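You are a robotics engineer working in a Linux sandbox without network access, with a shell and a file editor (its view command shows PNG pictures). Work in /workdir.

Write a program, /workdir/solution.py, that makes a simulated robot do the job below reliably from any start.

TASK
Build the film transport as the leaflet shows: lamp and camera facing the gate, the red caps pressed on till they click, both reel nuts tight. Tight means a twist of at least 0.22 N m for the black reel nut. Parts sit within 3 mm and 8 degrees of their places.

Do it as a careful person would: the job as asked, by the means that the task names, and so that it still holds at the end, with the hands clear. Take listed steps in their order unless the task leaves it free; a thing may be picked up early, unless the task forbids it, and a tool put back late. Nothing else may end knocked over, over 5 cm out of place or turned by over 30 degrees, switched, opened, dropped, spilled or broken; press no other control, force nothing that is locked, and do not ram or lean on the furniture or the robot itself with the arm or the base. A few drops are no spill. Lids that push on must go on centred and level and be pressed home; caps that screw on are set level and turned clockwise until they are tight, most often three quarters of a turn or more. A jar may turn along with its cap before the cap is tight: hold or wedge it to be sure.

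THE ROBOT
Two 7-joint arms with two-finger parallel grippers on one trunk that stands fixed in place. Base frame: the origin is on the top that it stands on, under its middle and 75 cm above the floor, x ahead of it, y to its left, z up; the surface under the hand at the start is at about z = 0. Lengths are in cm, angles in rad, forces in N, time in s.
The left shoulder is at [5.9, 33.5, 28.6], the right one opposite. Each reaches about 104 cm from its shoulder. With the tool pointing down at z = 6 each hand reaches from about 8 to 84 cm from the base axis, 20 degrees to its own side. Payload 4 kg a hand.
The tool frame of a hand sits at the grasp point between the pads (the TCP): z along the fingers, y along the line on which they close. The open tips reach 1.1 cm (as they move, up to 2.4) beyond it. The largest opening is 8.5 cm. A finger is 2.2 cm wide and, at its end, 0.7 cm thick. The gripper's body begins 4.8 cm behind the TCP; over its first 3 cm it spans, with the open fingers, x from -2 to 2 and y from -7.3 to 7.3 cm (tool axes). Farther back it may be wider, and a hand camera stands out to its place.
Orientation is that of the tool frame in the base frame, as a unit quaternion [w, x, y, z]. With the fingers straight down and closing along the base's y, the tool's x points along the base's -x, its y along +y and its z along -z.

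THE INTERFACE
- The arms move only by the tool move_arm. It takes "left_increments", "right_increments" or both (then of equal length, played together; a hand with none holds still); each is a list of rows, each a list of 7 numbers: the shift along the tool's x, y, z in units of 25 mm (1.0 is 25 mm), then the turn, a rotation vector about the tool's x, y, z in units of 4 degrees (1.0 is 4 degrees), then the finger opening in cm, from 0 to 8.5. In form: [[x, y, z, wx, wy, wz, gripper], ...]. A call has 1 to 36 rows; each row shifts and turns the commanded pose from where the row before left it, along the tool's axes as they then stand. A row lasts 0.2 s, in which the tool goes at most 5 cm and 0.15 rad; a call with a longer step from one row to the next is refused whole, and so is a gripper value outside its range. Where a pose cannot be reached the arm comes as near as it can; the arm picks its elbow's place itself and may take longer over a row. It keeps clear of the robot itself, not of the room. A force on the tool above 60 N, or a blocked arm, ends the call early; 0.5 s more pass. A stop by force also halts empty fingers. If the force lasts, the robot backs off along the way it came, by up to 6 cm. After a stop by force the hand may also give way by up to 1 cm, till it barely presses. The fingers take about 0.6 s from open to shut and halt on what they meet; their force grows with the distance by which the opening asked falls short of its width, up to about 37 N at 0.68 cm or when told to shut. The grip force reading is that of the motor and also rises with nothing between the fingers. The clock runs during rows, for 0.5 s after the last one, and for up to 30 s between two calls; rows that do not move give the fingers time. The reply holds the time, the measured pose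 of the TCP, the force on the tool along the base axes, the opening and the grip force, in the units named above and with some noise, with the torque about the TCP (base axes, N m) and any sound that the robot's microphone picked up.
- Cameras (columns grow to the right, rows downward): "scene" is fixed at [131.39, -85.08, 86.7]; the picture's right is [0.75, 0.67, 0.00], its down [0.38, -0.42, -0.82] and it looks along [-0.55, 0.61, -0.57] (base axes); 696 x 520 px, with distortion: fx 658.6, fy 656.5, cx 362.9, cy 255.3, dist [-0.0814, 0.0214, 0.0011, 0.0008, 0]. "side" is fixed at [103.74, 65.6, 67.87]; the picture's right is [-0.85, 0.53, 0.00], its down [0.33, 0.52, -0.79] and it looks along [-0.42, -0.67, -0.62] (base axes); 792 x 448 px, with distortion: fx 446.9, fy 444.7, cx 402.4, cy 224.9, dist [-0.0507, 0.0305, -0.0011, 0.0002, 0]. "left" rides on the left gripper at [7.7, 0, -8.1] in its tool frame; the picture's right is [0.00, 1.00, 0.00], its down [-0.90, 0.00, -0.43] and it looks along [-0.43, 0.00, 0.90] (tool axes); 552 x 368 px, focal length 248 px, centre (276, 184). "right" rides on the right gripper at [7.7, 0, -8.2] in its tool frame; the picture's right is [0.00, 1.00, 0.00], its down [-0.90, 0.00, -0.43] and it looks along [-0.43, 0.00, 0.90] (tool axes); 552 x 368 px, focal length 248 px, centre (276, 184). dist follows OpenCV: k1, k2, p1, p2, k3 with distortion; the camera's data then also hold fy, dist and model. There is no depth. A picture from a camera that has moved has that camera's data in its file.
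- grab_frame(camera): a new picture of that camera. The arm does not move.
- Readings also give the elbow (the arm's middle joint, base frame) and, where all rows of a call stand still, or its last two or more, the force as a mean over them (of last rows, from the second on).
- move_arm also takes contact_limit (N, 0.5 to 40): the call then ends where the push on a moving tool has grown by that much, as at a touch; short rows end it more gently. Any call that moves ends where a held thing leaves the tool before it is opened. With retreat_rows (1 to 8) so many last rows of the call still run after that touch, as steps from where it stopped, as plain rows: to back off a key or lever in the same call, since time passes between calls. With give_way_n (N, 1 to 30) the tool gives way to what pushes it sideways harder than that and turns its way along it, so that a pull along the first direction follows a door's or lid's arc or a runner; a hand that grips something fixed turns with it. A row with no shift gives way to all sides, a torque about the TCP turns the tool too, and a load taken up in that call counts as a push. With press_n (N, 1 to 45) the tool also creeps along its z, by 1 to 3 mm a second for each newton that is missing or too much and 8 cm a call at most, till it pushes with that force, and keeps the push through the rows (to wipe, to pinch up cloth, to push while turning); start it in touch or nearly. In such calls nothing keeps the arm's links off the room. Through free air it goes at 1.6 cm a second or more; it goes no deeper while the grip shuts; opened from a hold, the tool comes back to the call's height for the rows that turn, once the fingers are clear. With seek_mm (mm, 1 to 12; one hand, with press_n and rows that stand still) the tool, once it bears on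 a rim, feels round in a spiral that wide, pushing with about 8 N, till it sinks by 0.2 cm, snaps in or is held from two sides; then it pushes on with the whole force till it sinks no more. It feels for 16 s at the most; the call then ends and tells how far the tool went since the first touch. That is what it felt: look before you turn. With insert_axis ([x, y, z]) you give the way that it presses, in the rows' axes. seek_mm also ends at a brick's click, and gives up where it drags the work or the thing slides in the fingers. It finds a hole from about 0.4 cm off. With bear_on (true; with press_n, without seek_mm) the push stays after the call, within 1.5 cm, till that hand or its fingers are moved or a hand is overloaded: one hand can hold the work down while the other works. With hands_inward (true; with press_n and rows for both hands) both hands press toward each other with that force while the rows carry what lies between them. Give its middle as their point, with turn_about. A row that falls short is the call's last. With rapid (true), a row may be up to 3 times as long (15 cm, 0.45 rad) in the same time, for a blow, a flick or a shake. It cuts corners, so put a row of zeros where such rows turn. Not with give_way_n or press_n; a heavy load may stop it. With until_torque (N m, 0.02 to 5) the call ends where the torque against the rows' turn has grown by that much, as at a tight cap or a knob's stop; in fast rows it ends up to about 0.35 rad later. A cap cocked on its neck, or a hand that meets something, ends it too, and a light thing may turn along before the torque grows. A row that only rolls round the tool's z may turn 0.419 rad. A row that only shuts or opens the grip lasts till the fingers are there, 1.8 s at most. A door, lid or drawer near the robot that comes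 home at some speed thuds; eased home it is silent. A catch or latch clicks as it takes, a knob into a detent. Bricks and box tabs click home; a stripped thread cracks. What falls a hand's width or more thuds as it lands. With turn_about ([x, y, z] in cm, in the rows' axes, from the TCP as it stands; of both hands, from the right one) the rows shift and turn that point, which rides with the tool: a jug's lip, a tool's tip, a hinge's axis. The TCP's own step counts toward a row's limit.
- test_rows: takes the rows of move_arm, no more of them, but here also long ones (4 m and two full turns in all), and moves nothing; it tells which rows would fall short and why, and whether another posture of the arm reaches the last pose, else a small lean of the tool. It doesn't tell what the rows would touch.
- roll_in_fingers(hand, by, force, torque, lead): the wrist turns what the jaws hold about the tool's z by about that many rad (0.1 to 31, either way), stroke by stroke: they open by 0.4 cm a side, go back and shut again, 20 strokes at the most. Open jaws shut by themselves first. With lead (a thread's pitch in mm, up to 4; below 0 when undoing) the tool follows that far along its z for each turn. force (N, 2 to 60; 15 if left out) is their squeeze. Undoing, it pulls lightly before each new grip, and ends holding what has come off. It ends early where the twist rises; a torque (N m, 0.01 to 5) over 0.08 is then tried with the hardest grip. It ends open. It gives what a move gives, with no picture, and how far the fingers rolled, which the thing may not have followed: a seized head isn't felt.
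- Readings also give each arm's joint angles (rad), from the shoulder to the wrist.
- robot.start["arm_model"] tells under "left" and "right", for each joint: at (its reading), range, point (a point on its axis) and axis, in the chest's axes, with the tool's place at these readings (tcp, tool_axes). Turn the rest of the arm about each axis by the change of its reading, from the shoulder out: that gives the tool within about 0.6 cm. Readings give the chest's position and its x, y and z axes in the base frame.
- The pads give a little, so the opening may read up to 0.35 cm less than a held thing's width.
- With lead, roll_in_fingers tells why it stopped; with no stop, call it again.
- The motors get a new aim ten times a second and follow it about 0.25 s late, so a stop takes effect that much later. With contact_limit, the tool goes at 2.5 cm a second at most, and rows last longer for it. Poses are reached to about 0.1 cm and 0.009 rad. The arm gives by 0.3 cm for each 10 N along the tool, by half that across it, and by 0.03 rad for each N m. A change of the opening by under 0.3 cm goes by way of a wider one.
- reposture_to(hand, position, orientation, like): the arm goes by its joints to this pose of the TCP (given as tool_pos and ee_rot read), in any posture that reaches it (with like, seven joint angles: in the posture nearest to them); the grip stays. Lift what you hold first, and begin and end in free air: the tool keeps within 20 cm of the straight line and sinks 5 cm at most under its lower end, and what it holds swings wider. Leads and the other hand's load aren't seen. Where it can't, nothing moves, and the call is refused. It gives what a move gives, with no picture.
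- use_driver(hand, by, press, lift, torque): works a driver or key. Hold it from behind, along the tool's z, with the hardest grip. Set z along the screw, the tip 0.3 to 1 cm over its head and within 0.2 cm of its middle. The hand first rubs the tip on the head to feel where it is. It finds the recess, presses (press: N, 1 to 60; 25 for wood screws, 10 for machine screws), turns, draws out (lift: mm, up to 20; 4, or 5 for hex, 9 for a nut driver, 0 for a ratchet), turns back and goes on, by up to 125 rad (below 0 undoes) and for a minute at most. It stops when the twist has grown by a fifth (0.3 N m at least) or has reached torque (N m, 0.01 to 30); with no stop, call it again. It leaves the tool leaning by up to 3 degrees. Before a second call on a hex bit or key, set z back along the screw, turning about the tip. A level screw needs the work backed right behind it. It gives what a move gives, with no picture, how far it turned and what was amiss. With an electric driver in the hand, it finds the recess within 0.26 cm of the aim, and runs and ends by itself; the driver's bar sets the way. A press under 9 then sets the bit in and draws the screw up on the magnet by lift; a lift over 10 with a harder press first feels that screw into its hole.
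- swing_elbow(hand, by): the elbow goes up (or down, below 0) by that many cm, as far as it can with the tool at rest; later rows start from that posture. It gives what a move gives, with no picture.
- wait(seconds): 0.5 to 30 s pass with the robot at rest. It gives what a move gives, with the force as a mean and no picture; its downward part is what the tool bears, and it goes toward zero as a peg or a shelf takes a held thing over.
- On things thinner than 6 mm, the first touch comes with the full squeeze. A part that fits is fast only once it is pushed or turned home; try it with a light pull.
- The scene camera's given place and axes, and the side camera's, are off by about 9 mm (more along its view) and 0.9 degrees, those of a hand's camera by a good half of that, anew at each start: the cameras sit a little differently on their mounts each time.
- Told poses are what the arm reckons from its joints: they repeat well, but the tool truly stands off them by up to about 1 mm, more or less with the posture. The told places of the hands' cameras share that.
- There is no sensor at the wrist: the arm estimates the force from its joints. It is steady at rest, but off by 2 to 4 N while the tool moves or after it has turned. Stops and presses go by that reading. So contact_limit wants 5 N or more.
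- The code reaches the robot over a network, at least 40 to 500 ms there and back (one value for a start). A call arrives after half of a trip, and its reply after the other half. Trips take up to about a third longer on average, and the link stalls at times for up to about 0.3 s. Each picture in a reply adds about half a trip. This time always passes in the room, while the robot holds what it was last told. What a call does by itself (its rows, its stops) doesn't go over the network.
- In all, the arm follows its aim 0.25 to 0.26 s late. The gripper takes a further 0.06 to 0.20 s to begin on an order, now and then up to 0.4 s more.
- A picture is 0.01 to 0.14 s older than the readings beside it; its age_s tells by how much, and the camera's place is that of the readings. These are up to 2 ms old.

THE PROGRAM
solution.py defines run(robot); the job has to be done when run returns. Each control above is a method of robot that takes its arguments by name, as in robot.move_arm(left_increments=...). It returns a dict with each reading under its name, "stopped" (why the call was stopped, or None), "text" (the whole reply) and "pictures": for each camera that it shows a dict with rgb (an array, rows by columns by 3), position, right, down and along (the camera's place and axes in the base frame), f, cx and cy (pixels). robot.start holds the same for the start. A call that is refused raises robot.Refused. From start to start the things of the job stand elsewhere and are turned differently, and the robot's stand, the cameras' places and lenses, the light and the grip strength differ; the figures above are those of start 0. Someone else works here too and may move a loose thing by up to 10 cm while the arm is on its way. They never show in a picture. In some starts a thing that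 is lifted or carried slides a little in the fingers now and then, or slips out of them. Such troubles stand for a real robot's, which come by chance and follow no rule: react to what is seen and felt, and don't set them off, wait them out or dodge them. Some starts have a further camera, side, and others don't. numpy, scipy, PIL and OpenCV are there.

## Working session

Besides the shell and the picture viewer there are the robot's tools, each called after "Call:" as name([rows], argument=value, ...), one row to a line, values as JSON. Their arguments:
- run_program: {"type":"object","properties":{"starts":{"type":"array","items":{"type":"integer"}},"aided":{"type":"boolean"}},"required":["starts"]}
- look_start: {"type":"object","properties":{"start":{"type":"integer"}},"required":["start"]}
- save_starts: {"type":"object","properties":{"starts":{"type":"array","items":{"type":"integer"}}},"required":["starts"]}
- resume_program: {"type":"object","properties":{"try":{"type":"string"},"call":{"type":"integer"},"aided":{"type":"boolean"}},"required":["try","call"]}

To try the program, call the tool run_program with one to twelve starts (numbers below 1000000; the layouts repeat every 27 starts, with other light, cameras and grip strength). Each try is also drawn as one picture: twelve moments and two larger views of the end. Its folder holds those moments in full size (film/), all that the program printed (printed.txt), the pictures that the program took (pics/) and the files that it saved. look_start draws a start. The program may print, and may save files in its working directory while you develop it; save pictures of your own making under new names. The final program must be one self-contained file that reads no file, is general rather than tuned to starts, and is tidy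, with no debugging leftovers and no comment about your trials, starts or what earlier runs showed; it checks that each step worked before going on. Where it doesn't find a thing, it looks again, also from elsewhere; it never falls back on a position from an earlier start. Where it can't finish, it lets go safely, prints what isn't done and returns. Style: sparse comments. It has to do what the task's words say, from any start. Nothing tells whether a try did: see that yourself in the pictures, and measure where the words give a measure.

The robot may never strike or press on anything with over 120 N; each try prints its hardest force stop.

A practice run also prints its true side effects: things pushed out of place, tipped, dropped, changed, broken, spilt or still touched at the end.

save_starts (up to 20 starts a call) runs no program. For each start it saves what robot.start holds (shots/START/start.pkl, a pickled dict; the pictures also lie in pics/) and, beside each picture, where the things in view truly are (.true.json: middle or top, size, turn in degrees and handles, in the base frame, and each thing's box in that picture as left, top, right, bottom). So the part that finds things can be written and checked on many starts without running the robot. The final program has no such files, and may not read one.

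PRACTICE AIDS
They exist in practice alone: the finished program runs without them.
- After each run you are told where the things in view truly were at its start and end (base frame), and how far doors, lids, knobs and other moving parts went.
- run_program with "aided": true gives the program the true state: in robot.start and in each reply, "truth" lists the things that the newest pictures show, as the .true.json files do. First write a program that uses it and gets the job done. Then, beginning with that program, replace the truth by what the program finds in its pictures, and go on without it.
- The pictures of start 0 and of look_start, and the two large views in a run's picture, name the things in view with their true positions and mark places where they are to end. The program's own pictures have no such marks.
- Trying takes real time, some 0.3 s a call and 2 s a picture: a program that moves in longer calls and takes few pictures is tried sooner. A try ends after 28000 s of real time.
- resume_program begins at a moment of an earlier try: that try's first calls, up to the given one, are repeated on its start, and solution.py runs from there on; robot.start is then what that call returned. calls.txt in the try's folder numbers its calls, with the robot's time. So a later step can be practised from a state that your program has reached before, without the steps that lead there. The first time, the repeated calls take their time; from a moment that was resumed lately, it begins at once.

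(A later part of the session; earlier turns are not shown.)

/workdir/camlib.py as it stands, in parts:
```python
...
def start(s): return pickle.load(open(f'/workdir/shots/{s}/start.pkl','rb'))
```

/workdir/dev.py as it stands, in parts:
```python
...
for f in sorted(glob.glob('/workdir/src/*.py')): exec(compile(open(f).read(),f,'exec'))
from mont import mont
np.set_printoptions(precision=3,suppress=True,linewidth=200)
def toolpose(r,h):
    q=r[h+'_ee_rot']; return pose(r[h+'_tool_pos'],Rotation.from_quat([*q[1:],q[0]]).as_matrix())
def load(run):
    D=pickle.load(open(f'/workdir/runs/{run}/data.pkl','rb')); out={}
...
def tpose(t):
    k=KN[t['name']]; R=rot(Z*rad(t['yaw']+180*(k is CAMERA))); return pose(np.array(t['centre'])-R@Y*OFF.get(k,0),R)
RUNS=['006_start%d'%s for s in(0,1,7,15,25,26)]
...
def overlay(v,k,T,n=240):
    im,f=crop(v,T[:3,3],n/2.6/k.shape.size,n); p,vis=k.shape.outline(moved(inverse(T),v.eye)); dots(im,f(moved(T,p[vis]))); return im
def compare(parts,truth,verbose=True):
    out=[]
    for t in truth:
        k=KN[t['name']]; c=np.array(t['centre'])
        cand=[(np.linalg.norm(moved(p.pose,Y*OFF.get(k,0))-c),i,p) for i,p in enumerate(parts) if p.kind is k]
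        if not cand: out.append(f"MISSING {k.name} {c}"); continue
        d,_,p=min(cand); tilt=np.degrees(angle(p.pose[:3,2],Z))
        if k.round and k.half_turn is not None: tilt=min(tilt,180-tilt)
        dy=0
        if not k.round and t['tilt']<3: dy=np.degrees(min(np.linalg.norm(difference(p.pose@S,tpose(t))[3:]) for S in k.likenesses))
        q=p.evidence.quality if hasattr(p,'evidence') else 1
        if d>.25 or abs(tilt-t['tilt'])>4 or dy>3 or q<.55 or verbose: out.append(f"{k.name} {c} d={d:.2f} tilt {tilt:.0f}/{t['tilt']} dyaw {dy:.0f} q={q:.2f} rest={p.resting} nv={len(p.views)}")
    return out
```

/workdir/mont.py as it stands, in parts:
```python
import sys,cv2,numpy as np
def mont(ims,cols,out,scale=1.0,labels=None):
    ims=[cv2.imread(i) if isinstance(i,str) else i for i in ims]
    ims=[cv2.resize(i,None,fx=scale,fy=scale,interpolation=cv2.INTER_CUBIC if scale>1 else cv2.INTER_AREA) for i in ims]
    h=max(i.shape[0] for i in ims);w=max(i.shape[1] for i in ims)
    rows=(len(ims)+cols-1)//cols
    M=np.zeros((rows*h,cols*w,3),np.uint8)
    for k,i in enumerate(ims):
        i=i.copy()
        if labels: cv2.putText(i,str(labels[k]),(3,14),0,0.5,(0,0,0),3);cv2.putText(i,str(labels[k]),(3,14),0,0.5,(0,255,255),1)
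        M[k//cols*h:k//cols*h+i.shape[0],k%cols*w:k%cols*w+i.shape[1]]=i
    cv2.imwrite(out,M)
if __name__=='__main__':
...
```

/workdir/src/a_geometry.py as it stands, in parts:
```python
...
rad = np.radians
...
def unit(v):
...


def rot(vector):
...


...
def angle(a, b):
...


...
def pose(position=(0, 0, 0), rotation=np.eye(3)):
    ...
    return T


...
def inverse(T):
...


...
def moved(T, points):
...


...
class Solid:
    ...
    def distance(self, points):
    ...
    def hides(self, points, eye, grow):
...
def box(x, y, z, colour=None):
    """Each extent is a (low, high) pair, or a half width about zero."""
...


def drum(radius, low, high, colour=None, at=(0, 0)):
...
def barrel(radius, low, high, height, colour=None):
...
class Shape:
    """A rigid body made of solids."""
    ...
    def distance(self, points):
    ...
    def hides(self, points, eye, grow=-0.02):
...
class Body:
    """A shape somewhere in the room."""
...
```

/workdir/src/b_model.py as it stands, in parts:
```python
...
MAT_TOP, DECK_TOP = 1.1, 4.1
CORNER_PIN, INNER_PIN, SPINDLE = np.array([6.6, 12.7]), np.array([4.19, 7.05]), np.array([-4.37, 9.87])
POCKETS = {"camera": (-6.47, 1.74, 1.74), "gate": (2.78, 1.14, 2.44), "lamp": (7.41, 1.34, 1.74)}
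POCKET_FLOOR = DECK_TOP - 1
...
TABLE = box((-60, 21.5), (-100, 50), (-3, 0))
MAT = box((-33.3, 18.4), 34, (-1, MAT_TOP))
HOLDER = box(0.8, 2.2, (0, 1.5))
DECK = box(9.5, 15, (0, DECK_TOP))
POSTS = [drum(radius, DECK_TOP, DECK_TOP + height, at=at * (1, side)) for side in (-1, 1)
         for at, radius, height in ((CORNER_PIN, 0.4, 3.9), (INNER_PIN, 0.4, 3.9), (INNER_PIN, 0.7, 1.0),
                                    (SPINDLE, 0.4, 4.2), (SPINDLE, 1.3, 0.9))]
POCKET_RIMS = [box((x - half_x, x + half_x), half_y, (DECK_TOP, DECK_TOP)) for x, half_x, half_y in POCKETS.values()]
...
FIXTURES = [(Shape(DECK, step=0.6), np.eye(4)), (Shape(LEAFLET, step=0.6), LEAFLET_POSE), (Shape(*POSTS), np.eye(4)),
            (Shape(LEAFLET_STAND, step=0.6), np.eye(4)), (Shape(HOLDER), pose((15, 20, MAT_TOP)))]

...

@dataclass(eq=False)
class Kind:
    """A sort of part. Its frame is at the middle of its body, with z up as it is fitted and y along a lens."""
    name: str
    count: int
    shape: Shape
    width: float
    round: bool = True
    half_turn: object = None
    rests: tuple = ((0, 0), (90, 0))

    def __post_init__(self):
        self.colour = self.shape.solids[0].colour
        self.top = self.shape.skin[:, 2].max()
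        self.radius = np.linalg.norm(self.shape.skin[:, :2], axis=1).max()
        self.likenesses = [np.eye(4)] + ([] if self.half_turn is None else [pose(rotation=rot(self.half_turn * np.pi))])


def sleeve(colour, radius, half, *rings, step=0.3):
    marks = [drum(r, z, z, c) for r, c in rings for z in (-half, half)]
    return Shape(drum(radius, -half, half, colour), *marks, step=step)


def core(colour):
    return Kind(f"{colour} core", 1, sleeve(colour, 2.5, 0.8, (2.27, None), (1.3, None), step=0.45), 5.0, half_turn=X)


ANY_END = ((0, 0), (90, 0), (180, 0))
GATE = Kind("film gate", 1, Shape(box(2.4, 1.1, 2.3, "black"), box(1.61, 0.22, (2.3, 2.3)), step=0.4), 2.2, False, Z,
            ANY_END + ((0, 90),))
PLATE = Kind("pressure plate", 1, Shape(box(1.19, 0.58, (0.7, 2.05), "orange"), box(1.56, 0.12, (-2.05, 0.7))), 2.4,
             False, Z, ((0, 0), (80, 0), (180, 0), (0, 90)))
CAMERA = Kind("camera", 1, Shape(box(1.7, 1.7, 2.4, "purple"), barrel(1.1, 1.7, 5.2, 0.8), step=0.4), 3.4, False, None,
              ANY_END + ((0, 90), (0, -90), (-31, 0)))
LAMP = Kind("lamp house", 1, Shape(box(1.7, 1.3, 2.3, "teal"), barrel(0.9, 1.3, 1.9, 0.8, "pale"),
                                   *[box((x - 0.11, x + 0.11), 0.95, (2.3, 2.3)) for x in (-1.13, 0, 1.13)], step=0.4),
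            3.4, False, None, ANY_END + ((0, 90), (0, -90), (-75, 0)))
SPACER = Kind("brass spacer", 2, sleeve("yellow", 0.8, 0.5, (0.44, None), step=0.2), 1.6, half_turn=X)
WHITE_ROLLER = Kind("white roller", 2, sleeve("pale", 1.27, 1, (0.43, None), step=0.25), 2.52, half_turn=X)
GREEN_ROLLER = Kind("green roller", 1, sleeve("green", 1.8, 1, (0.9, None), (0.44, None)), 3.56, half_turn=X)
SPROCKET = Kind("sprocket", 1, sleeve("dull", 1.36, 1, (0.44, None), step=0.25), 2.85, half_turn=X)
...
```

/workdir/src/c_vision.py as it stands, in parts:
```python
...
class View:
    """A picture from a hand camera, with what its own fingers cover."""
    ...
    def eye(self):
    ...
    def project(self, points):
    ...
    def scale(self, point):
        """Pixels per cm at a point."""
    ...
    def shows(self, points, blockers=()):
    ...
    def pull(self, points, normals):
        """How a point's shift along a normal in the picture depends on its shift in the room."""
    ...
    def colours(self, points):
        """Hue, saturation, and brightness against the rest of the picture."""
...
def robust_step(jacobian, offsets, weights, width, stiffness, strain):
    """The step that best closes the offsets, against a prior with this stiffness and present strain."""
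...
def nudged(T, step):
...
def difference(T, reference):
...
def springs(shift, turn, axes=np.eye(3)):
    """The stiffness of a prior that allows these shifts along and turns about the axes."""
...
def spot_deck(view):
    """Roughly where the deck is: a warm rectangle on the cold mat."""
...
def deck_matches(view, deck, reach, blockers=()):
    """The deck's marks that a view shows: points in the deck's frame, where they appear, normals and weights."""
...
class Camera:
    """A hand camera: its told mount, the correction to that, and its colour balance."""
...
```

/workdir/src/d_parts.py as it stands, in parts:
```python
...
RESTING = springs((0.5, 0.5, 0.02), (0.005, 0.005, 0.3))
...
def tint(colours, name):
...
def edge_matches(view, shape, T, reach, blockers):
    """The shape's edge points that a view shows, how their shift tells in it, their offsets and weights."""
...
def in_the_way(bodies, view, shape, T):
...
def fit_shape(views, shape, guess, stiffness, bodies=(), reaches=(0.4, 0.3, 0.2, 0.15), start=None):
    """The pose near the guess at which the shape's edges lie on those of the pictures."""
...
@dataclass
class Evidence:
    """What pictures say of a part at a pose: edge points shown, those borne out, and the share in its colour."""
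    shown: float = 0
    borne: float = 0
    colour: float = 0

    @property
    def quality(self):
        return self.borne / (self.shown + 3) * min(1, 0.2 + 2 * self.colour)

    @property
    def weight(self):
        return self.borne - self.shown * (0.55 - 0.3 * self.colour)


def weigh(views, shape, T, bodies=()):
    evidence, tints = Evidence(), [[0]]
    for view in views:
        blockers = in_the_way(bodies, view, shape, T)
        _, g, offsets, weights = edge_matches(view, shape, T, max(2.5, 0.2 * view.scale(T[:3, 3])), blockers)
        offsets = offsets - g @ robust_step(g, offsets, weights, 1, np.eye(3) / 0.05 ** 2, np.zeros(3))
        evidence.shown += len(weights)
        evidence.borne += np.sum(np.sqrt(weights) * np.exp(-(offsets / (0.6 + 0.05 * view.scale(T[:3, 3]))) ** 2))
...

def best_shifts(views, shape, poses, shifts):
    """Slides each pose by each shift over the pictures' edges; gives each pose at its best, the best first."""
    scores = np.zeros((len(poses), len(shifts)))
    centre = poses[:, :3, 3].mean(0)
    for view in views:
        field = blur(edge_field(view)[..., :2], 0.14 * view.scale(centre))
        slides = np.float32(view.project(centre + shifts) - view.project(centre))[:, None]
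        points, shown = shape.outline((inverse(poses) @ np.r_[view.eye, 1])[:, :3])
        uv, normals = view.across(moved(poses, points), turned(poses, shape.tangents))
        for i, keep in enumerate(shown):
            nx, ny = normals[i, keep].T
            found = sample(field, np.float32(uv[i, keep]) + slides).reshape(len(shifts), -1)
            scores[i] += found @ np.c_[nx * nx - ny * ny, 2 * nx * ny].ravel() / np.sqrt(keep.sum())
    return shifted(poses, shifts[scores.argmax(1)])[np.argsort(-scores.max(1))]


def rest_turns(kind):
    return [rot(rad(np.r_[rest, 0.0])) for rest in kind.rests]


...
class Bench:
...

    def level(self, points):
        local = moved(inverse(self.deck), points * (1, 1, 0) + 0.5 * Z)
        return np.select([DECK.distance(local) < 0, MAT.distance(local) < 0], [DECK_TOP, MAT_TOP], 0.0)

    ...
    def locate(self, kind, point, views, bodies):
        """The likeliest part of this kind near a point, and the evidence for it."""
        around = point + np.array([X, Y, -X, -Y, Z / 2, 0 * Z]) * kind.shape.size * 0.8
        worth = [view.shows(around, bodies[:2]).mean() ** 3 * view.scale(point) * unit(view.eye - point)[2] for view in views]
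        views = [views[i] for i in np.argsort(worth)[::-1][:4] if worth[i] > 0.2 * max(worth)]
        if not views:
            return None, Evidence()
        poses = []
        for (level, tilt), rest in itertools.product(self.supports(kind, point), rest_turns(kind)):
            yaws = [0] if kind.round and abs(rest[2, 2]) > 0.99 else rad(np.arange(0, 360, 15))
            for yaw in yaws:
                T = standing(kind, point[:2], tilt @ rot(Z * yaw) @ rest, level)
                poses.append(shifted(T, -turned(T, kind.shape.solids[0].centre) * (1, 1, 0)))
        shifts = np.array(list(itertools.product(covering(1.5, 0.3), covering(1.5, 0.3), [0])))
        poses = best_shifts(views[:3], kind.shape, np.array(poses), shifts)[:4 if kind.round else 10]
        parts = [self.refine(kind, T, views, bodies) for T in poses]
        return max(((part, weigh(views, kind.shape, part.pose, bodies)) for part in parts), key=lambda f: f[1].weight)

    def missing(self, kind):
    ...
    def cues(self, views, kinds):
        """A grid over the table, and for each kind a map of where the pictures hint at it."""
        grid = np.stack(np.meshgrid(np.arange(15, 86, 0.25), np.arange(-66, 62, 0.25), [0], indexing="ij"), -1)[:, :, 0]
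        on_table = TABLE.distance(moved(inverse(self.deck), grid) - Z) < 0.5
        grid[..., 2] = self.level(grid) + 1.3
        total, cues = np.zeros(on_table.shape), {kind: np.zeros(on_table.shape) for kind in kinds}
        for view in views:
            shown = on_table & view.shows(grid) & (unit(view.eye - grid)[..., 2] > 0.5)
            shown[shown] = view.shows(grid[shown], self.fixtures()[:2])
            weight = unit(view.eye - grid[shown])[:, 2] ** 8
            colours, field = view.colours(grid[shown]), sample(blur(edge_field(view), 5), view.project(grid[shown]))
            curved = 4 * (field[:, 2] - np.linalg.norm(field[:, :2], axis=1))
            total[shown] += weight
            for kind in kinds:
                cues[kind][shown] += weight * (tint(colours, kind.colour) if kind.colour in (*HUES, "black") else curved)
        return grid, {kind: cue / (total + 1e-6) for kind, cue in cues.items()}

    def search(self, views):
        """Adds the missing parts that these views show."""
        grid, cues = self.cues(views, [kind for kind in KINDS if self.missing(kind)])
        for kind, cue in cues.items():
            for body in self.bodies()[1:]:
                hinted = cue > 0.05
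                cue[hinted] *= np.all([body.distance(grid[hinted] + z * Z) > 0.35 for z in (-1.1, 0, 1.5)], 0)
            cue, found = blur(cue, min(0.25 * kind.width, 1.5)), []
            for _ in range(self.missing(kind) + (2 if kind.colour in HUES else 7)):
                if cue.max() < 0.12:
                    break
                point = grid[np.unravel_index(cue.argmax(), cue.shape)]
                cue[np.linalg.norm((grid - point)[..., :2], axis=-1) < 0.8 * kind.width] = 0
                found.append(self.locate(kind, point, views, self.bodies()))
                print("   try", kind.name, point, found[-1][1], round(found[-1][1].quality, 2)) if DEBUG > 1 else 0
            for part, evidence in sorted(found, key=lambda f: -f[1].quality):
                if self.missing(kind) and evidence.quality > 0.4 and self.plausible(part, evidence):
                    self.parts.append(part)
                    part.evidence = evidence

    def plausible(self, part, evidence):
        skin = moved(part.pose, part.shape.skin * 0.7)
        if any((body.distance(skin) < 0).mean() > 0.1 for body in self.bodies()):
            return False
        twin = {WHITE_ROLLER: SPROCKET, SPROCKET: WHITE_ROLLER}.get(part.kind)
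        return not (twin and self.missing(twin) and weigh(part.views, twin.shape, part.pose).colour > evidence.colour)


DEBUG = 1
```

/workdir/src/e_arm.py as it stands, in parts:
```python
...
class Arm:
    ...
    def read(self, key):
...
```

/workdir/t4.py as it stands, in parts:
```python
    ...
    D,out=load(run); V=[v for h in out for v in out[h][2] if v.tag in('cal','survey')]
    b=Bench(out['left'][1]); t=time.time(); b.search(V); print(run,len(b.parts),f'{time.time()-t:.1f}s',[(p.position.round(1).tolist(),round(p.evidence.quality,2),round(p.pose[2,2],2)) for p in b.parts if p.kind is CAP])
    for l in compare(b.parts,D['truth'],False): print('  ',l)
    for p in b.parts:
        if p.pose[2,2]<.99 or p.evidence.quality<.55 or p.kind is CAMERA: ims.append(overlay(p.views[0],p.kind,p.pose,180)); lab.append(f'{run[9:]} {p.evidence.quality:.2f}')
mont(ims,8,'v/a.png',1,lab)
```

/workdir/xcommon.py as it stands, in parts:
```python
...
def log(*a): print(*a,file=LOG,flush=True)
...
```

View /workdir/v/a.png

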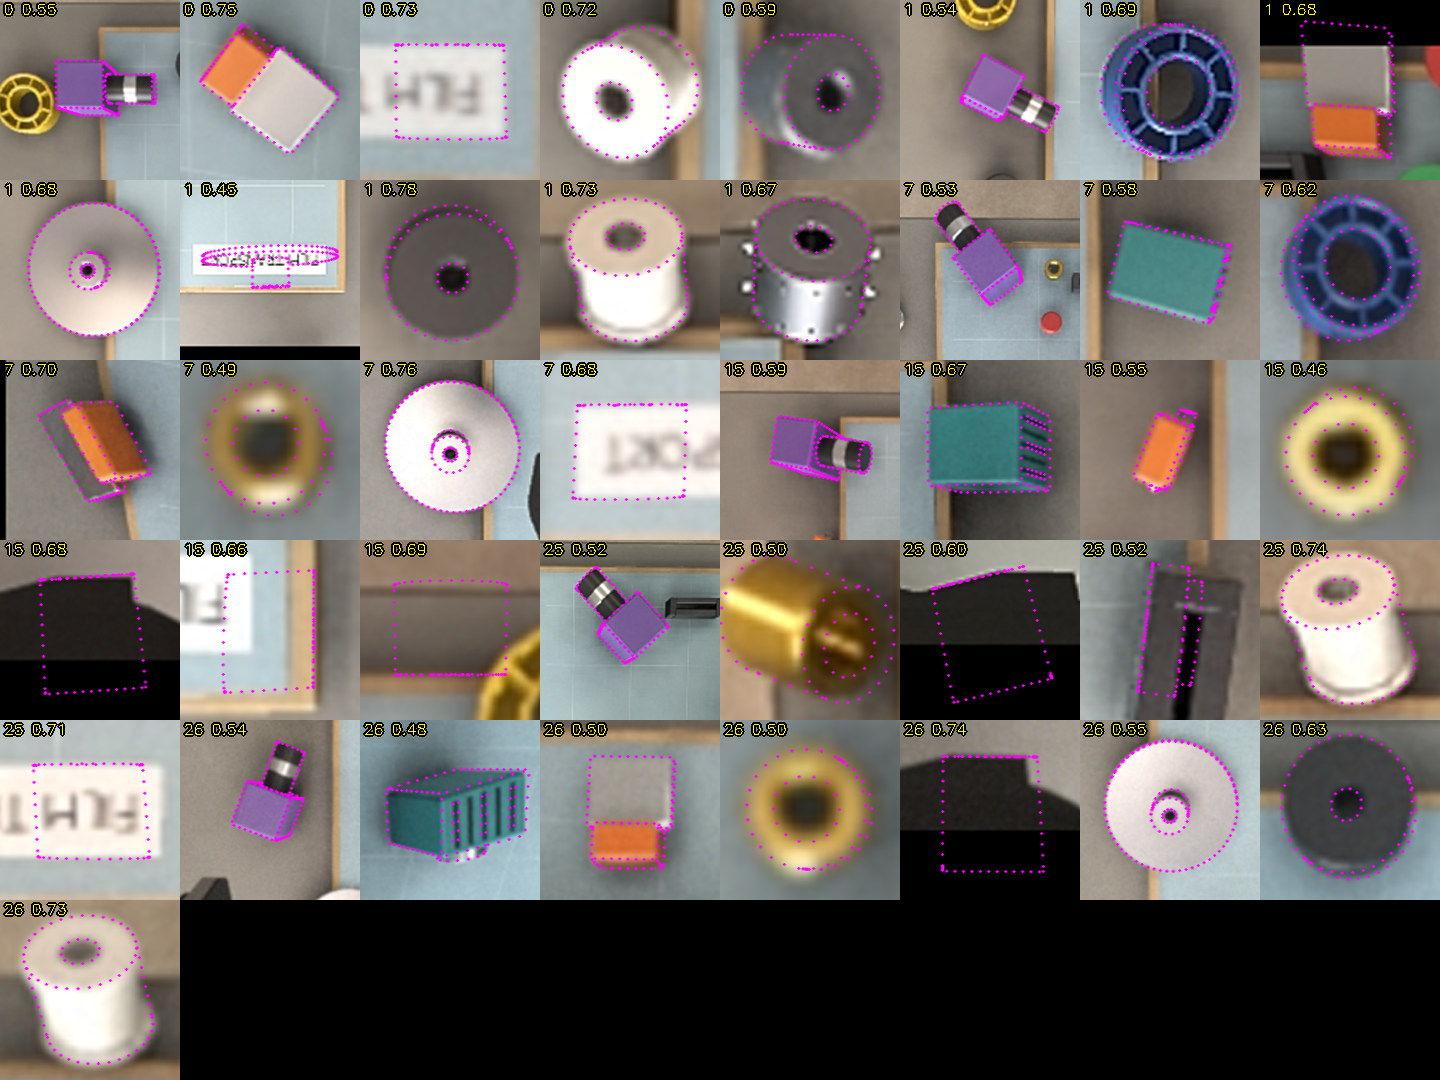

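```bash
cd /workdir && sed -i 's/print("   try", kind.name, point, found\[-1\]\[1\], round(found\[-1\]\[1\].quality, 2))/print("   try", kind.name, point, "n %.0f b %.2f c %.2f q %.2f" % (found[-1][1].shown, found[-1][1].borne \/ (found[-1][1].shown + 1), found[-1][1].colour, found[-1][1].quality), found[-1][0] and found[-1][0].position.round(1))/' src/d_parts.py && python3 t4.py 2 15 2>&1 | grep 'try' | grep 'gate\|nut\|white\|platter' | sed 's/ \+/ /g'
```

```text
 try film gate [16.5 38.5 1.3] n 111 b 0.47 c 0.80 q 0.46 [14.2 38.7 1.2]
 try film gate [15. 37.5 1.3] n 111 b 0.46 c 0.81 q 0.45 [14.2 38.6 1.2]
 try film gate [15. 39.5 1.3] n 112 b 0.46 c 0.82 q 0.45 [14.2 39. 1.2]
 try film gate [16.5 29.75 1.3 ] n 41 b 0.72 c 0.95 q 0.68 [14.2 28.8 1.2]
 try film gate [16. 31.5 1.3] n 46 b 0.64 c 0.88 q 0.61 [14.2 29.4 1.2]
 try film gate [15.75 41.25 1.3 ] n 75 b 0.55 c 0.85 q 0.54 [13.8 39.8 1.2]
 try film gate [16. 45.75 1.3 ] n 70 b 0.60 c 0.83 q 0.58 [13.8 46.4 1.2]
 try film gate [15.5 33.25 1.3 ] n 71 b 0.55 c 0.90 q 0.53 [13.9 30.9 1.2]
 try reel platter [ 26.75 -24.25 2.4 ] n 106 b 0.29 c 0.90 q 0.28 [ 26.5 -22.7 3.5]
 try reel platter [ 46.5 -19.75 2.4 ] n 523 b 0.64 c 1.00 q 0.63 [ 46.4 -19.8 2.1]
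 try reel platter [41.75 42.5 1.3 ] n 501 b 0.15 c 0.86 q 0.15 [41.7 42.5 1.3]
 try reel platter [74.25 41.25 1.3 ] n 160 b 0.15 c 0.86 q 0.15 [72.5 43. 2.7]
 try reel platter [46.5 33.75 2.4 ] n 537 b 0.63 c 0.99 q 0.63 [46.4 33.8 2.1]
 try reel platter [74.75 15. 2.4 ] n 488 b 0.17 c 0.93 q 0.17 [73.3 16.1 1.9]
 try reel platter [74.25 21. 2.4 ] n 485 b 0.18 c 0.89 q 0.18 [73.6 19.7 1.9]
 try reel platter [ 26.75 -22.25 2.4 ] n 78 b 0.36 c 0.97 q 0.35 [ 26.7 -21.4 4.2]
 try reel platter [73. 39.75 2.4 ] n 220 b 0.22 c 0.82 q 0.22 [74.4 41.6 2.4]
 try reel nut [16. 38.5 1.3] n 110 b 0.11 c 0.99 q 0.11 [14.7 38.7 0.7]
 try reel nut [15.25 41.25 1.3 ] n 65 b 0.14 c 0.92 q 0.14 [14.5 39.3 0.7]
 try reel nut [15.25 32.75 1.3 ] n 33 b 0.16 c 0.94 q 0.15 [14.3 31.4 0.7]
 try reel nut [15.5 45.75 1.3 ] n 57 b 0.18 c 0.90 q 0.18 [14.5 47.4 0.8]
 try reel nut [15.25 35.75 1.3 ] n 69 b 0.08 c 0.98 q 0.08 [15.2 37.1 1.8]
 try reel nut [ 68.25 -28. 1.3 ] n 243 b 0.36 c 0.62 q 0.36 [ 69.3 -29. 1.6]
 try reel nut [ 64.5 -27.5 1.3] n 470 b 0.39 c 0.92 q 0.39 [ 63.7 -28.6 2.1]
 try reel nut [ 64.25 -30.5 1.3 ] n 408 b 0.32 c 0.89 q 0.32 [ 63.1 -29.5 2.6]
 try reel nut [16.25 48.5 1.3 ] n 59 b 0.13 c 0.98 q 0.13 [15.4 47.5 1.8]
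 try white roller [ 26.75 -24.25 2.4 ] n 78 b 0.33 c 0.72 q 0.32 [ 26.3 -25.9 2.4]
 try white roller [41.75 42.5 1.3 ] n 302 b 0.56 c 0.49 q 0.55 [41.8 42.5 1. ]
 try white roller [74.25 41.25 1.3 ] n 3 b 0.74 c 0.00 q 0.10 [72.6 42.9 1.6]
 try white roller [74.75 15. 2.4 ] n 206 b 0.28 c 0.00 q 0.06 [75.7 15.5 1.5]
 try white roller [74.25 21. 2.4 ] n 267 b 0.69 c 0.01 q 0.15 [76.4 21.2 1.2]
 try white roller [ 26.75 -22. 2.4 ] n 55 b 0.39 c 0.94 q 0.37 [ 26.1 -21.3 2.4]
 try white roller [ 25. -26.25 2.4 ] n 78 b 0.67 c 0.51 q 0.66 [ 25.6 -26. 1.2]
 try white roller [72.75 39.75 2.4 ] n 143 b 0.62 c 0.18 q 0.34 [74.2 39. 1.6]
 try white roller [ 73.5 -27.5 1.3] n 122 b 0.25 c 0.02 q 0.06 [ 73.8 -28.3 1.3]
```

```bash
cd /workdir && cat >> dev.py <<'E'
def pviews(run,pat='.'):
    import re; V=[]
    for p in pickle.load(open(f'/workdir/runs/{run}/pics.pkl','rb')):
        if not re.search(pat,p['tag']): continue
        cam=Camera(p['mount']); cam.correction=p['corr']; cam.gains=p['gains']; T=p['told']
        v=View(dict(rgb=p['rgb'],f=p['focal'],cx=p['middle'][0]+.5,cy=p['middle'][1]+.5,right=T[:3,0],down=T[:3,1],along=T[:3,2],position=T[:3,3]),cam,p['opening']); v.tag=p['tag']; v.deck=p['deck']; v.held=p.get('held'); V.append(v)
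    return V
E
cat > t5.py <<'E'
from dev import *
V=pviews('009_start56','plate_hover')[:1]+pviews('009_start56','plate_inhand')+pviews('008_start2','spacer_hover|spacer_after')
res=[]
for hx in(.7,.8,.9,1.):
  for hy in(1.9,2.0,2.1,2.2):
    for hz in(.5,.6,.7,.8,.9):
        s=Shape(box(hx,hy,hz,'black'),box(.22,1.61,(hz,hz))); T=fit_shape(V,s,V[0].deck@pose((15,20,1.1+hz)),RESTING); e=weigh(V,s,T); res.append((round(e.quality,3),hx,hy,hz,(inverse(V[0].deck)@T)[:3,3].round(2).tolist()))
print(sorted(res)[-4:])
# camera lens
VV=[]
for run in RUNS[:2]+RUNS[4:]:
    D,out=load(run); t=[t for t in D['truth'] if 'camera' in t['name']][0]; T=tpose(t)
    V=sorted([v for v in out['left'][2] if v.shows(moved(T,CAMERA.shape.skin)).all() and any(u['name']==t['name'] and u['centre']==t['centre'] for u in v.truth)],key=lambda v:-v.scale(T[:3,3]))[:5]; VV.append((V,T))
res={}
for V,T in VV:
  T=fit_shape(V,CAMERA.shape,T,RESTING)
  for r in(1.,1.1,1.2):
    for z in(.6,.7,.8,.9,1.):
      for y in(5.1,5.2,5.3):
        s=Shape(box(1.7, 1.7, 2.4, "purple"), barrel(r, 1.7, y, z), step=0.4); res[r,z,y]=res.get((r,z,y),0)+weigh(V,s,T).quality/4
print(sorted((round(v,3),k) for k,v in res.items())[-4:])
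E
python3 t5.py | sed 's/np.float64//g'; python3 - <<'E'
import pickle,numpy as np
a=np.array([[*d['left_tool_pos'],*d['right_tool_pos'],*d['chest position']] for d in (pickle.load(open(f'/workdir/shots/{s}/start.pkl','rb')) for s in range(40))]); print(a.min(0),a.max(0))
E
cat runs/009_start2/pics/$(ls runs/009_start2/pics | grep json | tail -1)
```

```text
[((0.62), 0.7, 2.1, 0.7, [14.9, 20.02, 1.79]), ((0.624), 0.7, 2.0, 0.7, [14.92, 20.09, 1.76]), ((0.625), 0.7, 1.9, 0.8, [14.85, 20.22, 1.84]), ((0.649), 0.7, 2.1, 0.8, [14.84, 20.03, 1.86])]
[((0.569), (1.0, 0.8, 5.2)), ((0.57), (1.1, 0.7, 5.2)), ((0.574), (1.0, 0.7, 5.2)), ((0.575), (1.1, 0.6, 5.2))]
[ 3.616e+01  4.750e+00  2.612e+01  3.876e+01 -4.055e+01  2.609e+01
 -2.000e-02 -1.000e-02  2.856e+01] [ 5.407e+01  2.477e+01  3.695e+01  5.305e+01 -1.216e+01  3.688e+01
  3.000e-02  2.000e-02  2.860e+01]
{"position": [71.48, -10.49, 24.12], "right": [0.0015, -1.0, -0.002], "down": [-0.902, -0.0022, 0.4316], "along": [-0.4316, 0.0012, -0.902], "f": 248.5, "cx": 276.0, "cy": 184.0, "age_s": 0.114}
```

```bash
cd /workdir && python3 - <<'E'
s=open('src/b_model.py').read()
head=s[:s.index('@dataclass(eq=False)\nclass Kind')]
head=head.replace("HOLDER = box(0.8, 2.2, (0, 1.5))\n","").replace(", (Shape(HOLDER), pose((15, 20, MAT_TOP)))]","]").replace("(SPINDLE, 0.4, 4.2)","(SPINDLE, 0.4, 4.35)")
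open('src/b_model.py','w').write(head+'''@dataclass(eq=False)
class Kind:
    """A sort of part. Its frame is at the middle of its body, with z up as it is fitted and y along a lens.

    `holds` are the boxes that the pads may squeeze, each with the axis and a cost. `half_turn` is an axis about
    which it may be turned round unnoticed. `rests` are the turns about x and y, in degrees, at which it can lie.
    """
    name: str
    count: int
    shape: Shape
    holds: list
    half_turn: object = None
    rests: tuple = ((0, 0), (90, 0), (180, 0))

    def __post_init__(self):
        body = self.shape.solids[0]
        self.colour, self.round, self.width = body.colour, body.axis is not None, 2 * body.half[:2].min()
        self.likenesses = [np.eye(4)] + ([] if self.half_turn is None else [pose(rotation=rot(self.half_turn * np.pi))])


def sleeve(name, count, colour, radius, half, rings, width):
    marks = [drum(ring, z, z) for ring in rings for z in (-half, half)]
    shape = Shape(drum(radius, -half, half, colour), *marks, step=0.1 + 0.125 * radius)
    return Kind(name, count, shape, [(box(0, width / 2, half), 1, 0)], X, ((0, 0), (90, 0)))


GATE = Kind("film gate", 1, Shape(box(2.4, 1.1, 2.3, "black"), box(1.61, 0.22, (2.3, 2.3)), step=0.4),
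            [(box(2.4, 1.1, 2.3), 1, 0.2), (box(2.4, 1.1, 2.3), 0, 0)], Z, Kind.rests + ((0, 90),))
PLATE = Kind("pressure plate", 1, Shape(box(1.19, 0.58, (0.7, 2.05), "orange"), box(1.56, 0.12, (-2.05, 0.7))),
             [(box(1.19, 0.58, (0.7, 2.05)), axis, 0) for axis in (0, 1)], Z, ((0, 0), (80, 0), (180, 0), (0, 90)))
CAMERA = Kind("camera", 1, Shape(box(1.7, 1.7, 2.4, "purple"), barrel(1.05, 1.7, 5.2, 0.7), step=0.4),
              [(box(1.7, 1.7, 2.4), 0, 0), (box(0.7, (-1.7, 5.2), (0, 1.4)), 1, 3)],
              rests=Kind.rests + ((0, 90), (0, -90), (-31, 0)))
LAMP = Kind("lamp house", 1, Shape(box(1.7, 1.3, 2.3, "teal"), barrel(0.9, 1.3, 1.9, 0.8, "metal"),
                                   *[box((x - 0.11, x + 0.11), 0.95, (2.3, 2.3)) for x in (-1.13, 0, 1.13)], step=0.4),
            [(box(1.7, 1.3, 2.3), 0, 0), (box(0.6, (-1.3, 1.9), (0.2, 1.4)), 1, 2)],
            rests=Kind.rests + ((0, 90), (0, -90), (-75, 0)))
SPACER = sleeve("brass spacer", 2, "yellow", 0.8, 0.5, [0.44], 1.6)
WHITE_ROLLER = sleeve("white roller", 2, "pale", 1.27, 1, [0.43], 2.5)
GREEN_ROLLER = sleeve("green roller", 1, "green", 1.8, 1, [0.9, 0.44], 3.56)
SPROCKET = sleeve("sprocket", 1, "dull", 1.36, 1, [0.44], 2.85)
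BLUE_CORE = sleeve("blue core", 1, "blue", 2.5, 0.8, [2.27, 1.3], 4.97)
YELLOW_CORE = sleeve("yellow core", 1, "yellow", 2.5, 0.8, [2.27, 1.3], 4.97)
CAP = Kind("red cap", 4, Shape(drum(0.9, -0.7, 0.7, "red"), drum(0.33, -0.7, -0.7), step=0.2), [(box(0, 0.9, 0.7), 1, 0)])
PLATTER = Kind("reel platter", 2, Shape(drum(4.6, -0.95, -0.65, "metal"), drum(1.22, -0.65, 0.95), drum(0.45, 0.95, 0.95),
                                        step=0.45), [(box(0, 1.22, (-0.65, 0.95)), 1, 0)], rests=((0, 0),))
NUT = Kind("reel nut", 2, Shape(drum(1.8, -0.3, 0.7, "black"), drum(1.45, -0.7, -0.3), drum(0.42, 0.7, 0.7),
                                drum(0.42, -0.7, -0.7)), [(box(0, 1.78, (-0.3, 0.7)), 1, 0)])
RACK = Kind("plate rack", 1, Shape(box(2.05, 0.7, 0.75, "black"), box(1.61, 0.22, (0.75, 0.75))), [], Z, ((0, 0), (90, 0)))
KINDS = (CAMERA, LAMP, BLUE_CORE, YELLOW_CORE, GREEN_ROLLER, PLATE, CAP, SPACER, GATE, PLATTER, NUT, RACK, WHITE_ROLLER,
         SPROCKET)


@dataclass(eq=False)
class Place:
    """Where a part belongs on the deck. It goes down by `entry` to get there; off centre, it snags `snag` short."""
    kind: Kind
    pose: np.ndarray
    entry: float
    snag: float

    def __str__(self):
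        return self.kind.name + ("", " on the left", " on the right")[int(np.sign(self.pose[1, 3]))]


def in_pocket(kind, pocket, height, yaw, entry=1.0):
    return Place(kind, pose((POCKETS[pocket][0], 0, POCKET_FLOOR + height), rot(Z * rad(yaw))), entry, entry)


def on_posts(left, right, at, height, entry, snag):
    return [Place(kind, pose((at[0], at[1] * side, DECK_TOP + height)), entry, snag) for kind, side in ((left, 1), (right, -1))]


THREAD_LENGTH, THREAD_PITCH = 0.78, 0.125
PLACES = [in_pocket(GATE, "gate", 2.3, 90),
          in_pocket(PLATE, "gate", 4.1, 90, 2.55),
          in_pocket(CAMERA, "camera", 2.4, -90),
          in_pocket(LAMP, "lamp", 2.3, 90),
          *on_posts(SPACER, SPACER, CORNER_PIN, 0.5, 3.9, 3.05),
          *on_posts(WHITE_ROLLER, WHITE_ROLLER, CORNER_PIN, 2, 2.9, 2.05),
          *on_posts(SPROCKET, GREEN_ROLLER, INNER_PIN, 2, 2.9, 2.05),
          *on_posts(CAP, CAP, INNER_PIN, 3.72, 0.85, 0.72),
          *on_posts(CAP, CAP, CORNER_PIN, 3.72, 0.85, 0.72),
          *on_posts(PLATTER, PLATTER, SPINDLE, 1.85, 3.45, 3.4),
          *on_posts(BLUE_CORE, YELLOW_CORE, SPINDLE, 2, 3.15, 1.56),
          *on_posts(NUT, NUT, SPINDLE, 3.5 + THREAD_LENGTH, 0.8, 0.8)]


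''')

s=open('src/d_parts.py').read()
a=s.index('@dataclass\nclass Evidence'); b=s.index('def best_shifts')
s=s[:a]+'''class Evidence:
    """What pictures say of a shape at a pose. `quality` runs from 0 to 1; `weight` tells rival poses apart."""

    def __init__(self, views, shape, T, bodies=()):
        shown, borne, tints = np.zeros(6), np.zeros(6), [[0]]
        for view in views:
            blockers, scale = in_the_way(bodies, view, shape, T), view.scale(T[:3, 3])
            points, g, offsets, weights = edge_matches(view, shape, T, max(2.5, 0.2 * scale), blockers)
            offsets = offsets - g @ robust_step(g, offsets, weights, 1, np.eye(3) / 0.05 ** 2, np.zeros(3))
            outward = g * np.sign(np.sum(g * (points - T[:3, 3]), 1))[:, None] @ views[0].pose[:3, :3]
            sector = np.round(np.arctan2(outward[:, 1], outward[:, 0]) / rad(60)).astype(int) % 6
            shown += np.bincount(sector, None, 6)
            borne += np.bincount(sector, np.sqrt(weights) * np.exp(-(offsets / (0.6 + 0.05 * scale)) ** 2), 6)
            for colour, spots in shape.patches:
                spots = moved(T, spots[~shape.hides(spots, moved(inverse(T), view.eye))])
                tints.append(tint(view.colours(spots[view.shows(spots, blockers)]), colour))
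        self.colour = np.concatenate(tints).mean()
        self.quality = np.exp(np.log((borne + 0.1) / (shown + 1)).mean()) * min(1, 0.2 + 2 * self.colour)
        self.weight = borne.sum() - shown.sum() * (0.55 - 0.3 * self.colour)


'''+s[b:]
a=s.index('@dataclass(eq=False)\nclass Part'); b=s.index('    def level(self')
s=s[:a]+'''@dataclass(eq=False)
class Part(Body):
    kind: Kind
    views: list
    resting: bool
    place: Place = None
    studied: bool = False

    @property
    def tilt(self):
        return min(angle((self.pose @ likeness)[:3, 2], Z) for likeness in self.kind.likenesses)


class Bench:
    """What is known of the deck and of the parts around and on it."""

    def __init__(self, deck):
        self.deck, self.parts = deck, []

    def fixtures(self):
        return [Body(shape, self.deck @ T) for shape, T in FIXTURES]

    def bodies(self, *but):
        return self.fixtures() + [part for part in self.parts if part not in but]

    def loose(self, *kinds):
        return [part for part in self.parts if not part.place and part.kind in (kinds or KINDS)]

    def move_deck(self, deck):
        for part in self.parts:
            if part.place:
                part.pose = deck @ inverse(self.deck) @ part.pose
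        self.deck = deck

'''+s[b:]
s=s.replace("            return None, Evidence()\n","            return None\n")
s=s.replace("weigh(views, kind.shape, part.pose, bodies))","Evidence(views, kind.shape, part.pose, bodies))").replace("weigh(part.views","Evidence(part.views")
s=s.replace('''        around = point + np.array([X, Y, -X, -Y, Z / 2, 0 * Z]) * kind.shape.size * 0.8
        worth = [view.shows(around, bodies[:2]).mean() ** 3 * view.scale(point) * unit(view.eye - point)[2] for view in views]
''','''        worth = [share_shown(view, kind, point, bodies[:2]) ** 3 * view.scale(point) * unit(view.eye - point)[2]
                 for view in views]
''')
s=s.replace('''def rest_turns(kind):''','''def share_shown(view, kind, point, blockers):
    return view.shows(point + np.array([X, Y, -X, -Y, Z / 2, 0 * Z]) * kind.shape.size * 0.8, blockers).mean()


def rest_turns(kind):''')
s=s.replace('''np.arange(15, 86, 0.25)''','''np.arange(22, 86, 0.25)''').replace('''        on_table = TABLE.distance(moved(inverse(self.deck), grid) - Z) < 0.5
''','''        local = moved(inverse(self.deck), grid) - Z
        on_table = (TABLE.distance(local) < 0.5) & (LABEL.distance(local) > 0)
''')
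a=s.index('                found.append(self.locate'); b=s.index('    def plausible')
s=s[:a]+'''                found.append(self.locate(kind, point, views, self.bodies()))
                trace(2, "try", kind.name, point, found[-1] and (found[-1][0].position, round(found[-1][1].quality, 2), round(found[-1][1].colour, 2)))
            for part, evidence in sorted(filter(None, found), key=lambda f: -f[1].quality):
                if self.missing(kind) and evidence.quality > 0.4 and self.plausible(part, evidence):
                    self.parts.append(part)
                    trace(1, "found", kind.name, part.position, round(np.degrees(part.tilt)), round(evidence.quality, 2), part=part, evidence=evidence)

'''+s[b:]
s=s.replace("DEBUG = 1\n","").rstrip()+'''

    def follow(self, view, point):
        """Checks the loose parts near a point against a new view, and forgets those that have gone."""
        for part in self.loose():
            others = self.bodies(part)
            if np.linalg.norm(part.position - point) > 16 or share_shown(view, part.kind, part.position, others) < 0.8:
                continue
            stiffness = RESTING if part.resting else springs((0.5, 0.5, 0.02), (0.01, 0.01, 0.03))
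            T = fit_shape([view], part.shape, part.pose, stiffness, others)
            trace(2, "follow", part.kind.name, T[:3, 3] - part.position, round(Evidence([view], part.shape, T, others).quality, 2))
            if Evidence([view], part.shape, T, others).quality < 0.28:
                self.parts.remove(part)
                trace(1, "lost", part.kind.name, part.position, round(Evidence([view], part.shape, T, others).quality, 2))
            elif np.linalg.norm(part.position - point) < 7:
                part.pose = T

    def follow_deck(self, view, *others):
        """Finds the deck anew by its marks and the parts on it, for it may slide. Tells whether the view shows it."""
        bodies = self.bodies()[2:] + list(others)
        fitted = [part for part in self.parts if part.place]
        for guess, reaches in ((self.deck, (0.45, 0.3, 0.2, 0.15, 0.1)), (None, (1.2, 0.9, 0.6, 0.4, 0.3, 0.2, 0.15, 0.1))):
            deck = guess = spot_deck(view) if guess is None else guess
            for reach in np.maximum(np.array(reaches) * min(view.scale(deck[:3, 3] + DECK_TOP * Z), 20), 2):
                slide = deck @ inverse(self.deck)
                points, uv, normals, weights = deck_matches(view, deck, reach, bodies)
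                points, marks = moved(deck, points), len(points)
                found = [(points, view.pull(points, normals), np.sum((uv - view.project(points)) * normals, 1), weights)]
                for part in fitted:
                    blockers = in_the_way(self.bodies(part) + list(others), view, part.shape, part.pose)
                    *match, weights = edge_matches(view, part.shape, slide @ part.pose, reach, blockers)
                    found.append((*match, 0.3 * weights))
                points, g, offsets, weights = (np.concatenate(a) for a in zip(*found))
                deck = nudged(deck, robust_step(np.c_[g, np.cross(points - deck[:3, 3], g)], offsets, weights, reach / 3,
                                                springs((0.5, 0.5, 1e-4), (1e-5, 1e-5, 0.02)), difference(deck, guess)))
            agreeing = (weights > 0.1) & (np.abs(offsets) < 1)
            trace(1, "deck", difference(deck, self.deck)[[0, 1, 5]] * (1, 1, 57), marks, round(agreeing[:marks].mean(), 2), len(agreeing), round(agreeing.mean(), 2))
            if agreeing.sum() > max(20, 0.4 * len(agreeing)):
                self.move_deck(deck)
                return True
        return False


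'''
open('src/d_parts.py','w').write(s)
s=open('src/b_model.py').read()
s=s.replace("DECK = box(9.5","LABEL = box((-35, -28), (-35, -20), (-3, 0))\nDECK = box(9.5")
open('src/b_model.py','w').write(s)
s=open('dev.py').read()
s=s.replace("from mont import mont","from mont import mont\nDEBUG=0\ndef trace(level,*a,part=None,evidence=None,**k):\n    if part: part.evidence=evidence\n    if level<=DEBUG: print(*a)")
open('dev.py','w').write(s)
E
sed -i 's/p.pose\[2,2\]<.99 or p.evidence.quality<.55 or p.kind is CAMERA/p.evidence.quality<.5 or p.kind in(RACK,SPROCKET,WHITE_ROLLER)/; s/if p.kind is CAP\])/if p.kind is RACK])/' t4.py; sed -i 's/or q<.55 or/or q<.48 or/' dev.py; python3 t4.py 0 2>&1 | sed 's/np.float64//g'
```

```text
006_start0 21 26.1s [([71.7, 17.0, 1.9], (0.68), (1.0))]
006_start1 21 28.8s [([66.8, 17.2, 1.9], (0.71), (1.0))]
   pressure plate [69.4 13.2  1.5] d=0.26 tilt 79/76 dyaw 0 q=0.44 rest=False nv=4
   reel nut [49.2 34.7  0.7] d=0.15 tilt 8/0 dyaw 0 q=0.76 rest=False nv=4
006_start7 21 30.7s [([71.8, 17.1, 1.9], (0.68), (1.0))]
   blue core [ 72.  -38.3   1.5] d=0.27 tilt 21/18 dyaw 0 q=0.62 rest=False nv=4
006_start15 20 28.1s [([71.7, 26.9, 1.9], (0.7), (1.0))]
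   brass spacer [49.4 26.3  1.6] d=0.08 tilt 0/0 dyaw 0 q=0.45 rest=True nv=4
   white roller [41.8 42.5  1. ] d=69.10 tilt 0/0 dyaw 0 q=0.69 rest=True nv=4
   sprocket [ 72.6 -11.7   2.1] d=62.35 tilt 0/0 dyaw 0 q=0.62 rest=True nv=4
   pressure plate [64.1 42.4  2.1] d=0.07 tilt 0/0 dyaw 0 q=0.42 rest=True nv=4
006_start25 19 22.3s [([71.8, 11.9, 1.9], (0.69), (1.0))]
   white roller [64.5 28.9  1.2] d=60.46 tilt 31/90 dyaw 0 q=0.72 rest=False nv=3
   MISSING pressure plate [73.4 29.1  2.1]
   camera [70.9 18.7  3.5] d=0.15 tilt 0/0 dyaw 1 q=0.42 rest=True nv=4
006_start26 20 23.8s [([71.8, 26.9, 1.9], (0.66), (1.0))]
   MISSING pressure plate [72.3 13.1  1.6]
   lamp house [ 64.  -18.    3.4] d=0.10 tilt 0/0 dyaw 4 q=0.47 rest=True nv=4
   reel nut [ 74.6 -22.    1.8] d=0.09 tilt 10/0 dyaw 0 q=0.62 rest=False nv=4
```

```bash
cd /workdir && cat > t6.py <<'E'
from dev import *
ims=[];lab=[]
for s,k,c in((15,WHITE_ROLLER,(41.8,42.5,1.3)),(15,SPROCKET,(72.6,-11.7,2.4)),(25,WHITE_ROLLER,(64.5,28.9,1.3)),(25,PLATE,(73.4,29.1,1.3)),(26,PLATE,(72.3,13.1,2.4)),(1,PLATE,(69.4,13.2,2.4)),(7,WHITE_ROLLER,(68.9,35.4,1.3)),(7,SPROCKET,(70.9,-13.2,2.4))):
    D,out=load(f'006_start{s}'); V=[v for h in out for v in out[h][2] if v.tag in('cal','survey')]; b=Bench(out['left'][1])
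    p,e=b.locate(k,np.array(c),V,b.bodies()); print(s,k.name,p.position,round(e.quality,2),round(e.colour,2))
    for v in (p.views*4)[:4]: e=Evidence([v],k.shape,p.pose); ims.append(overlay(v,k,p.pose,170)); lab.append(f'{s} {e.quality:.2f} {e.colour:.2f} {v.brightness:.0f}')
mont(ims,8,'v/a.png',1,lab)
E
python3 t6.py
```

```text
15 white roller [41.751 42.464  1.009] 0.54 0.47
15 sprocket [ 72.546 -11.718   2.133] 0.58 0.93
25 white roller [64.603 28.769  1.29 ] 0.57 0.51
25 pressure plate [73.445 29.022  2.072] 0.29 0.87
26 pressure plate [72.638 12.965  1.667] 0.36 0.56
1 pressure plate [69.546 13.274  1.582] 0.42 0.73
7 white roller [68.962 35.556  1.027] 0.67 0.82
7 sprocket [ 71.095 -13.137   2.114] 0.56 0.97
```

View /workdir/v/a.png

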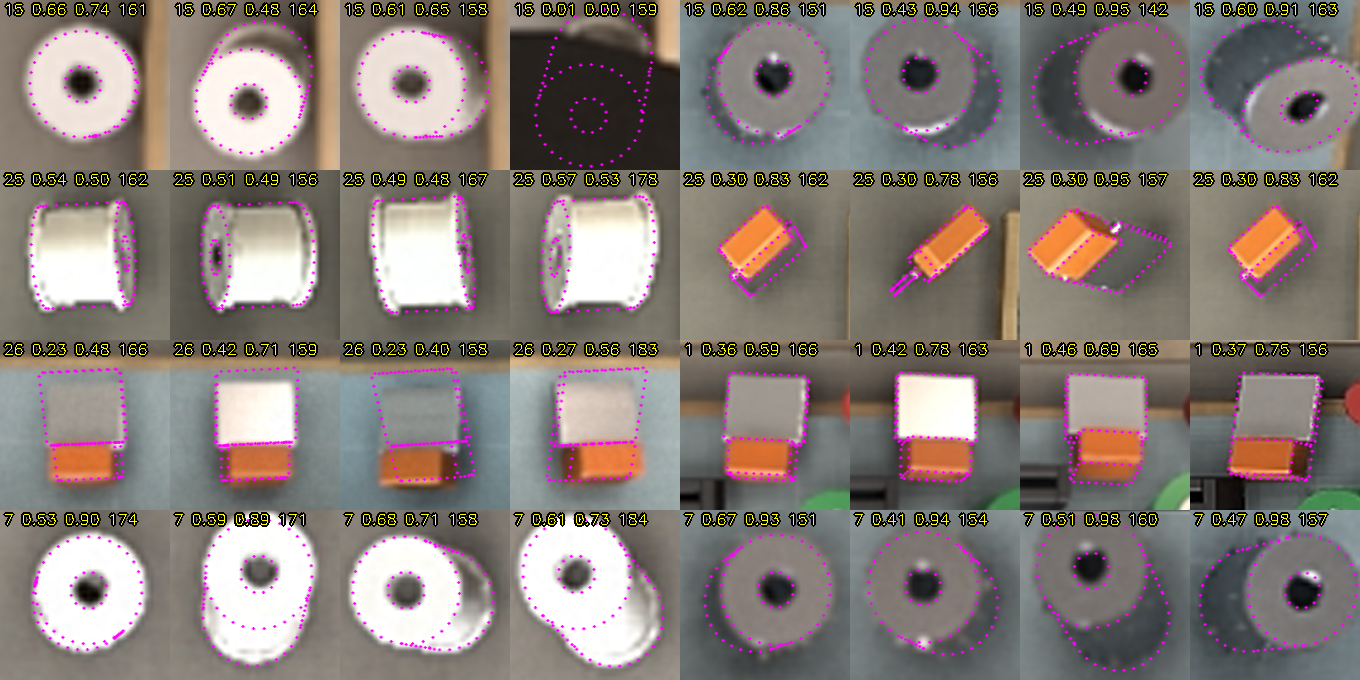

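```bash
cd /workdir && cat > t7.py <<'E'
from dev import *
D,out=load('006_start15'); V=out['left'][2][3:5]+pviews('008_start2','spacer_hover')+pviews('008_start29','yellow_hover')
ims=[]
for v in V:
    im=v.rgb[...,::-1].copy(); im[v.free==0]=im[v.free==0]//2+np.uint8([0,0,100]); ims.append(im[150:])
mont(ims,2,'v/a.png')
E
python3 t7.py
```

```text
(no output)
```

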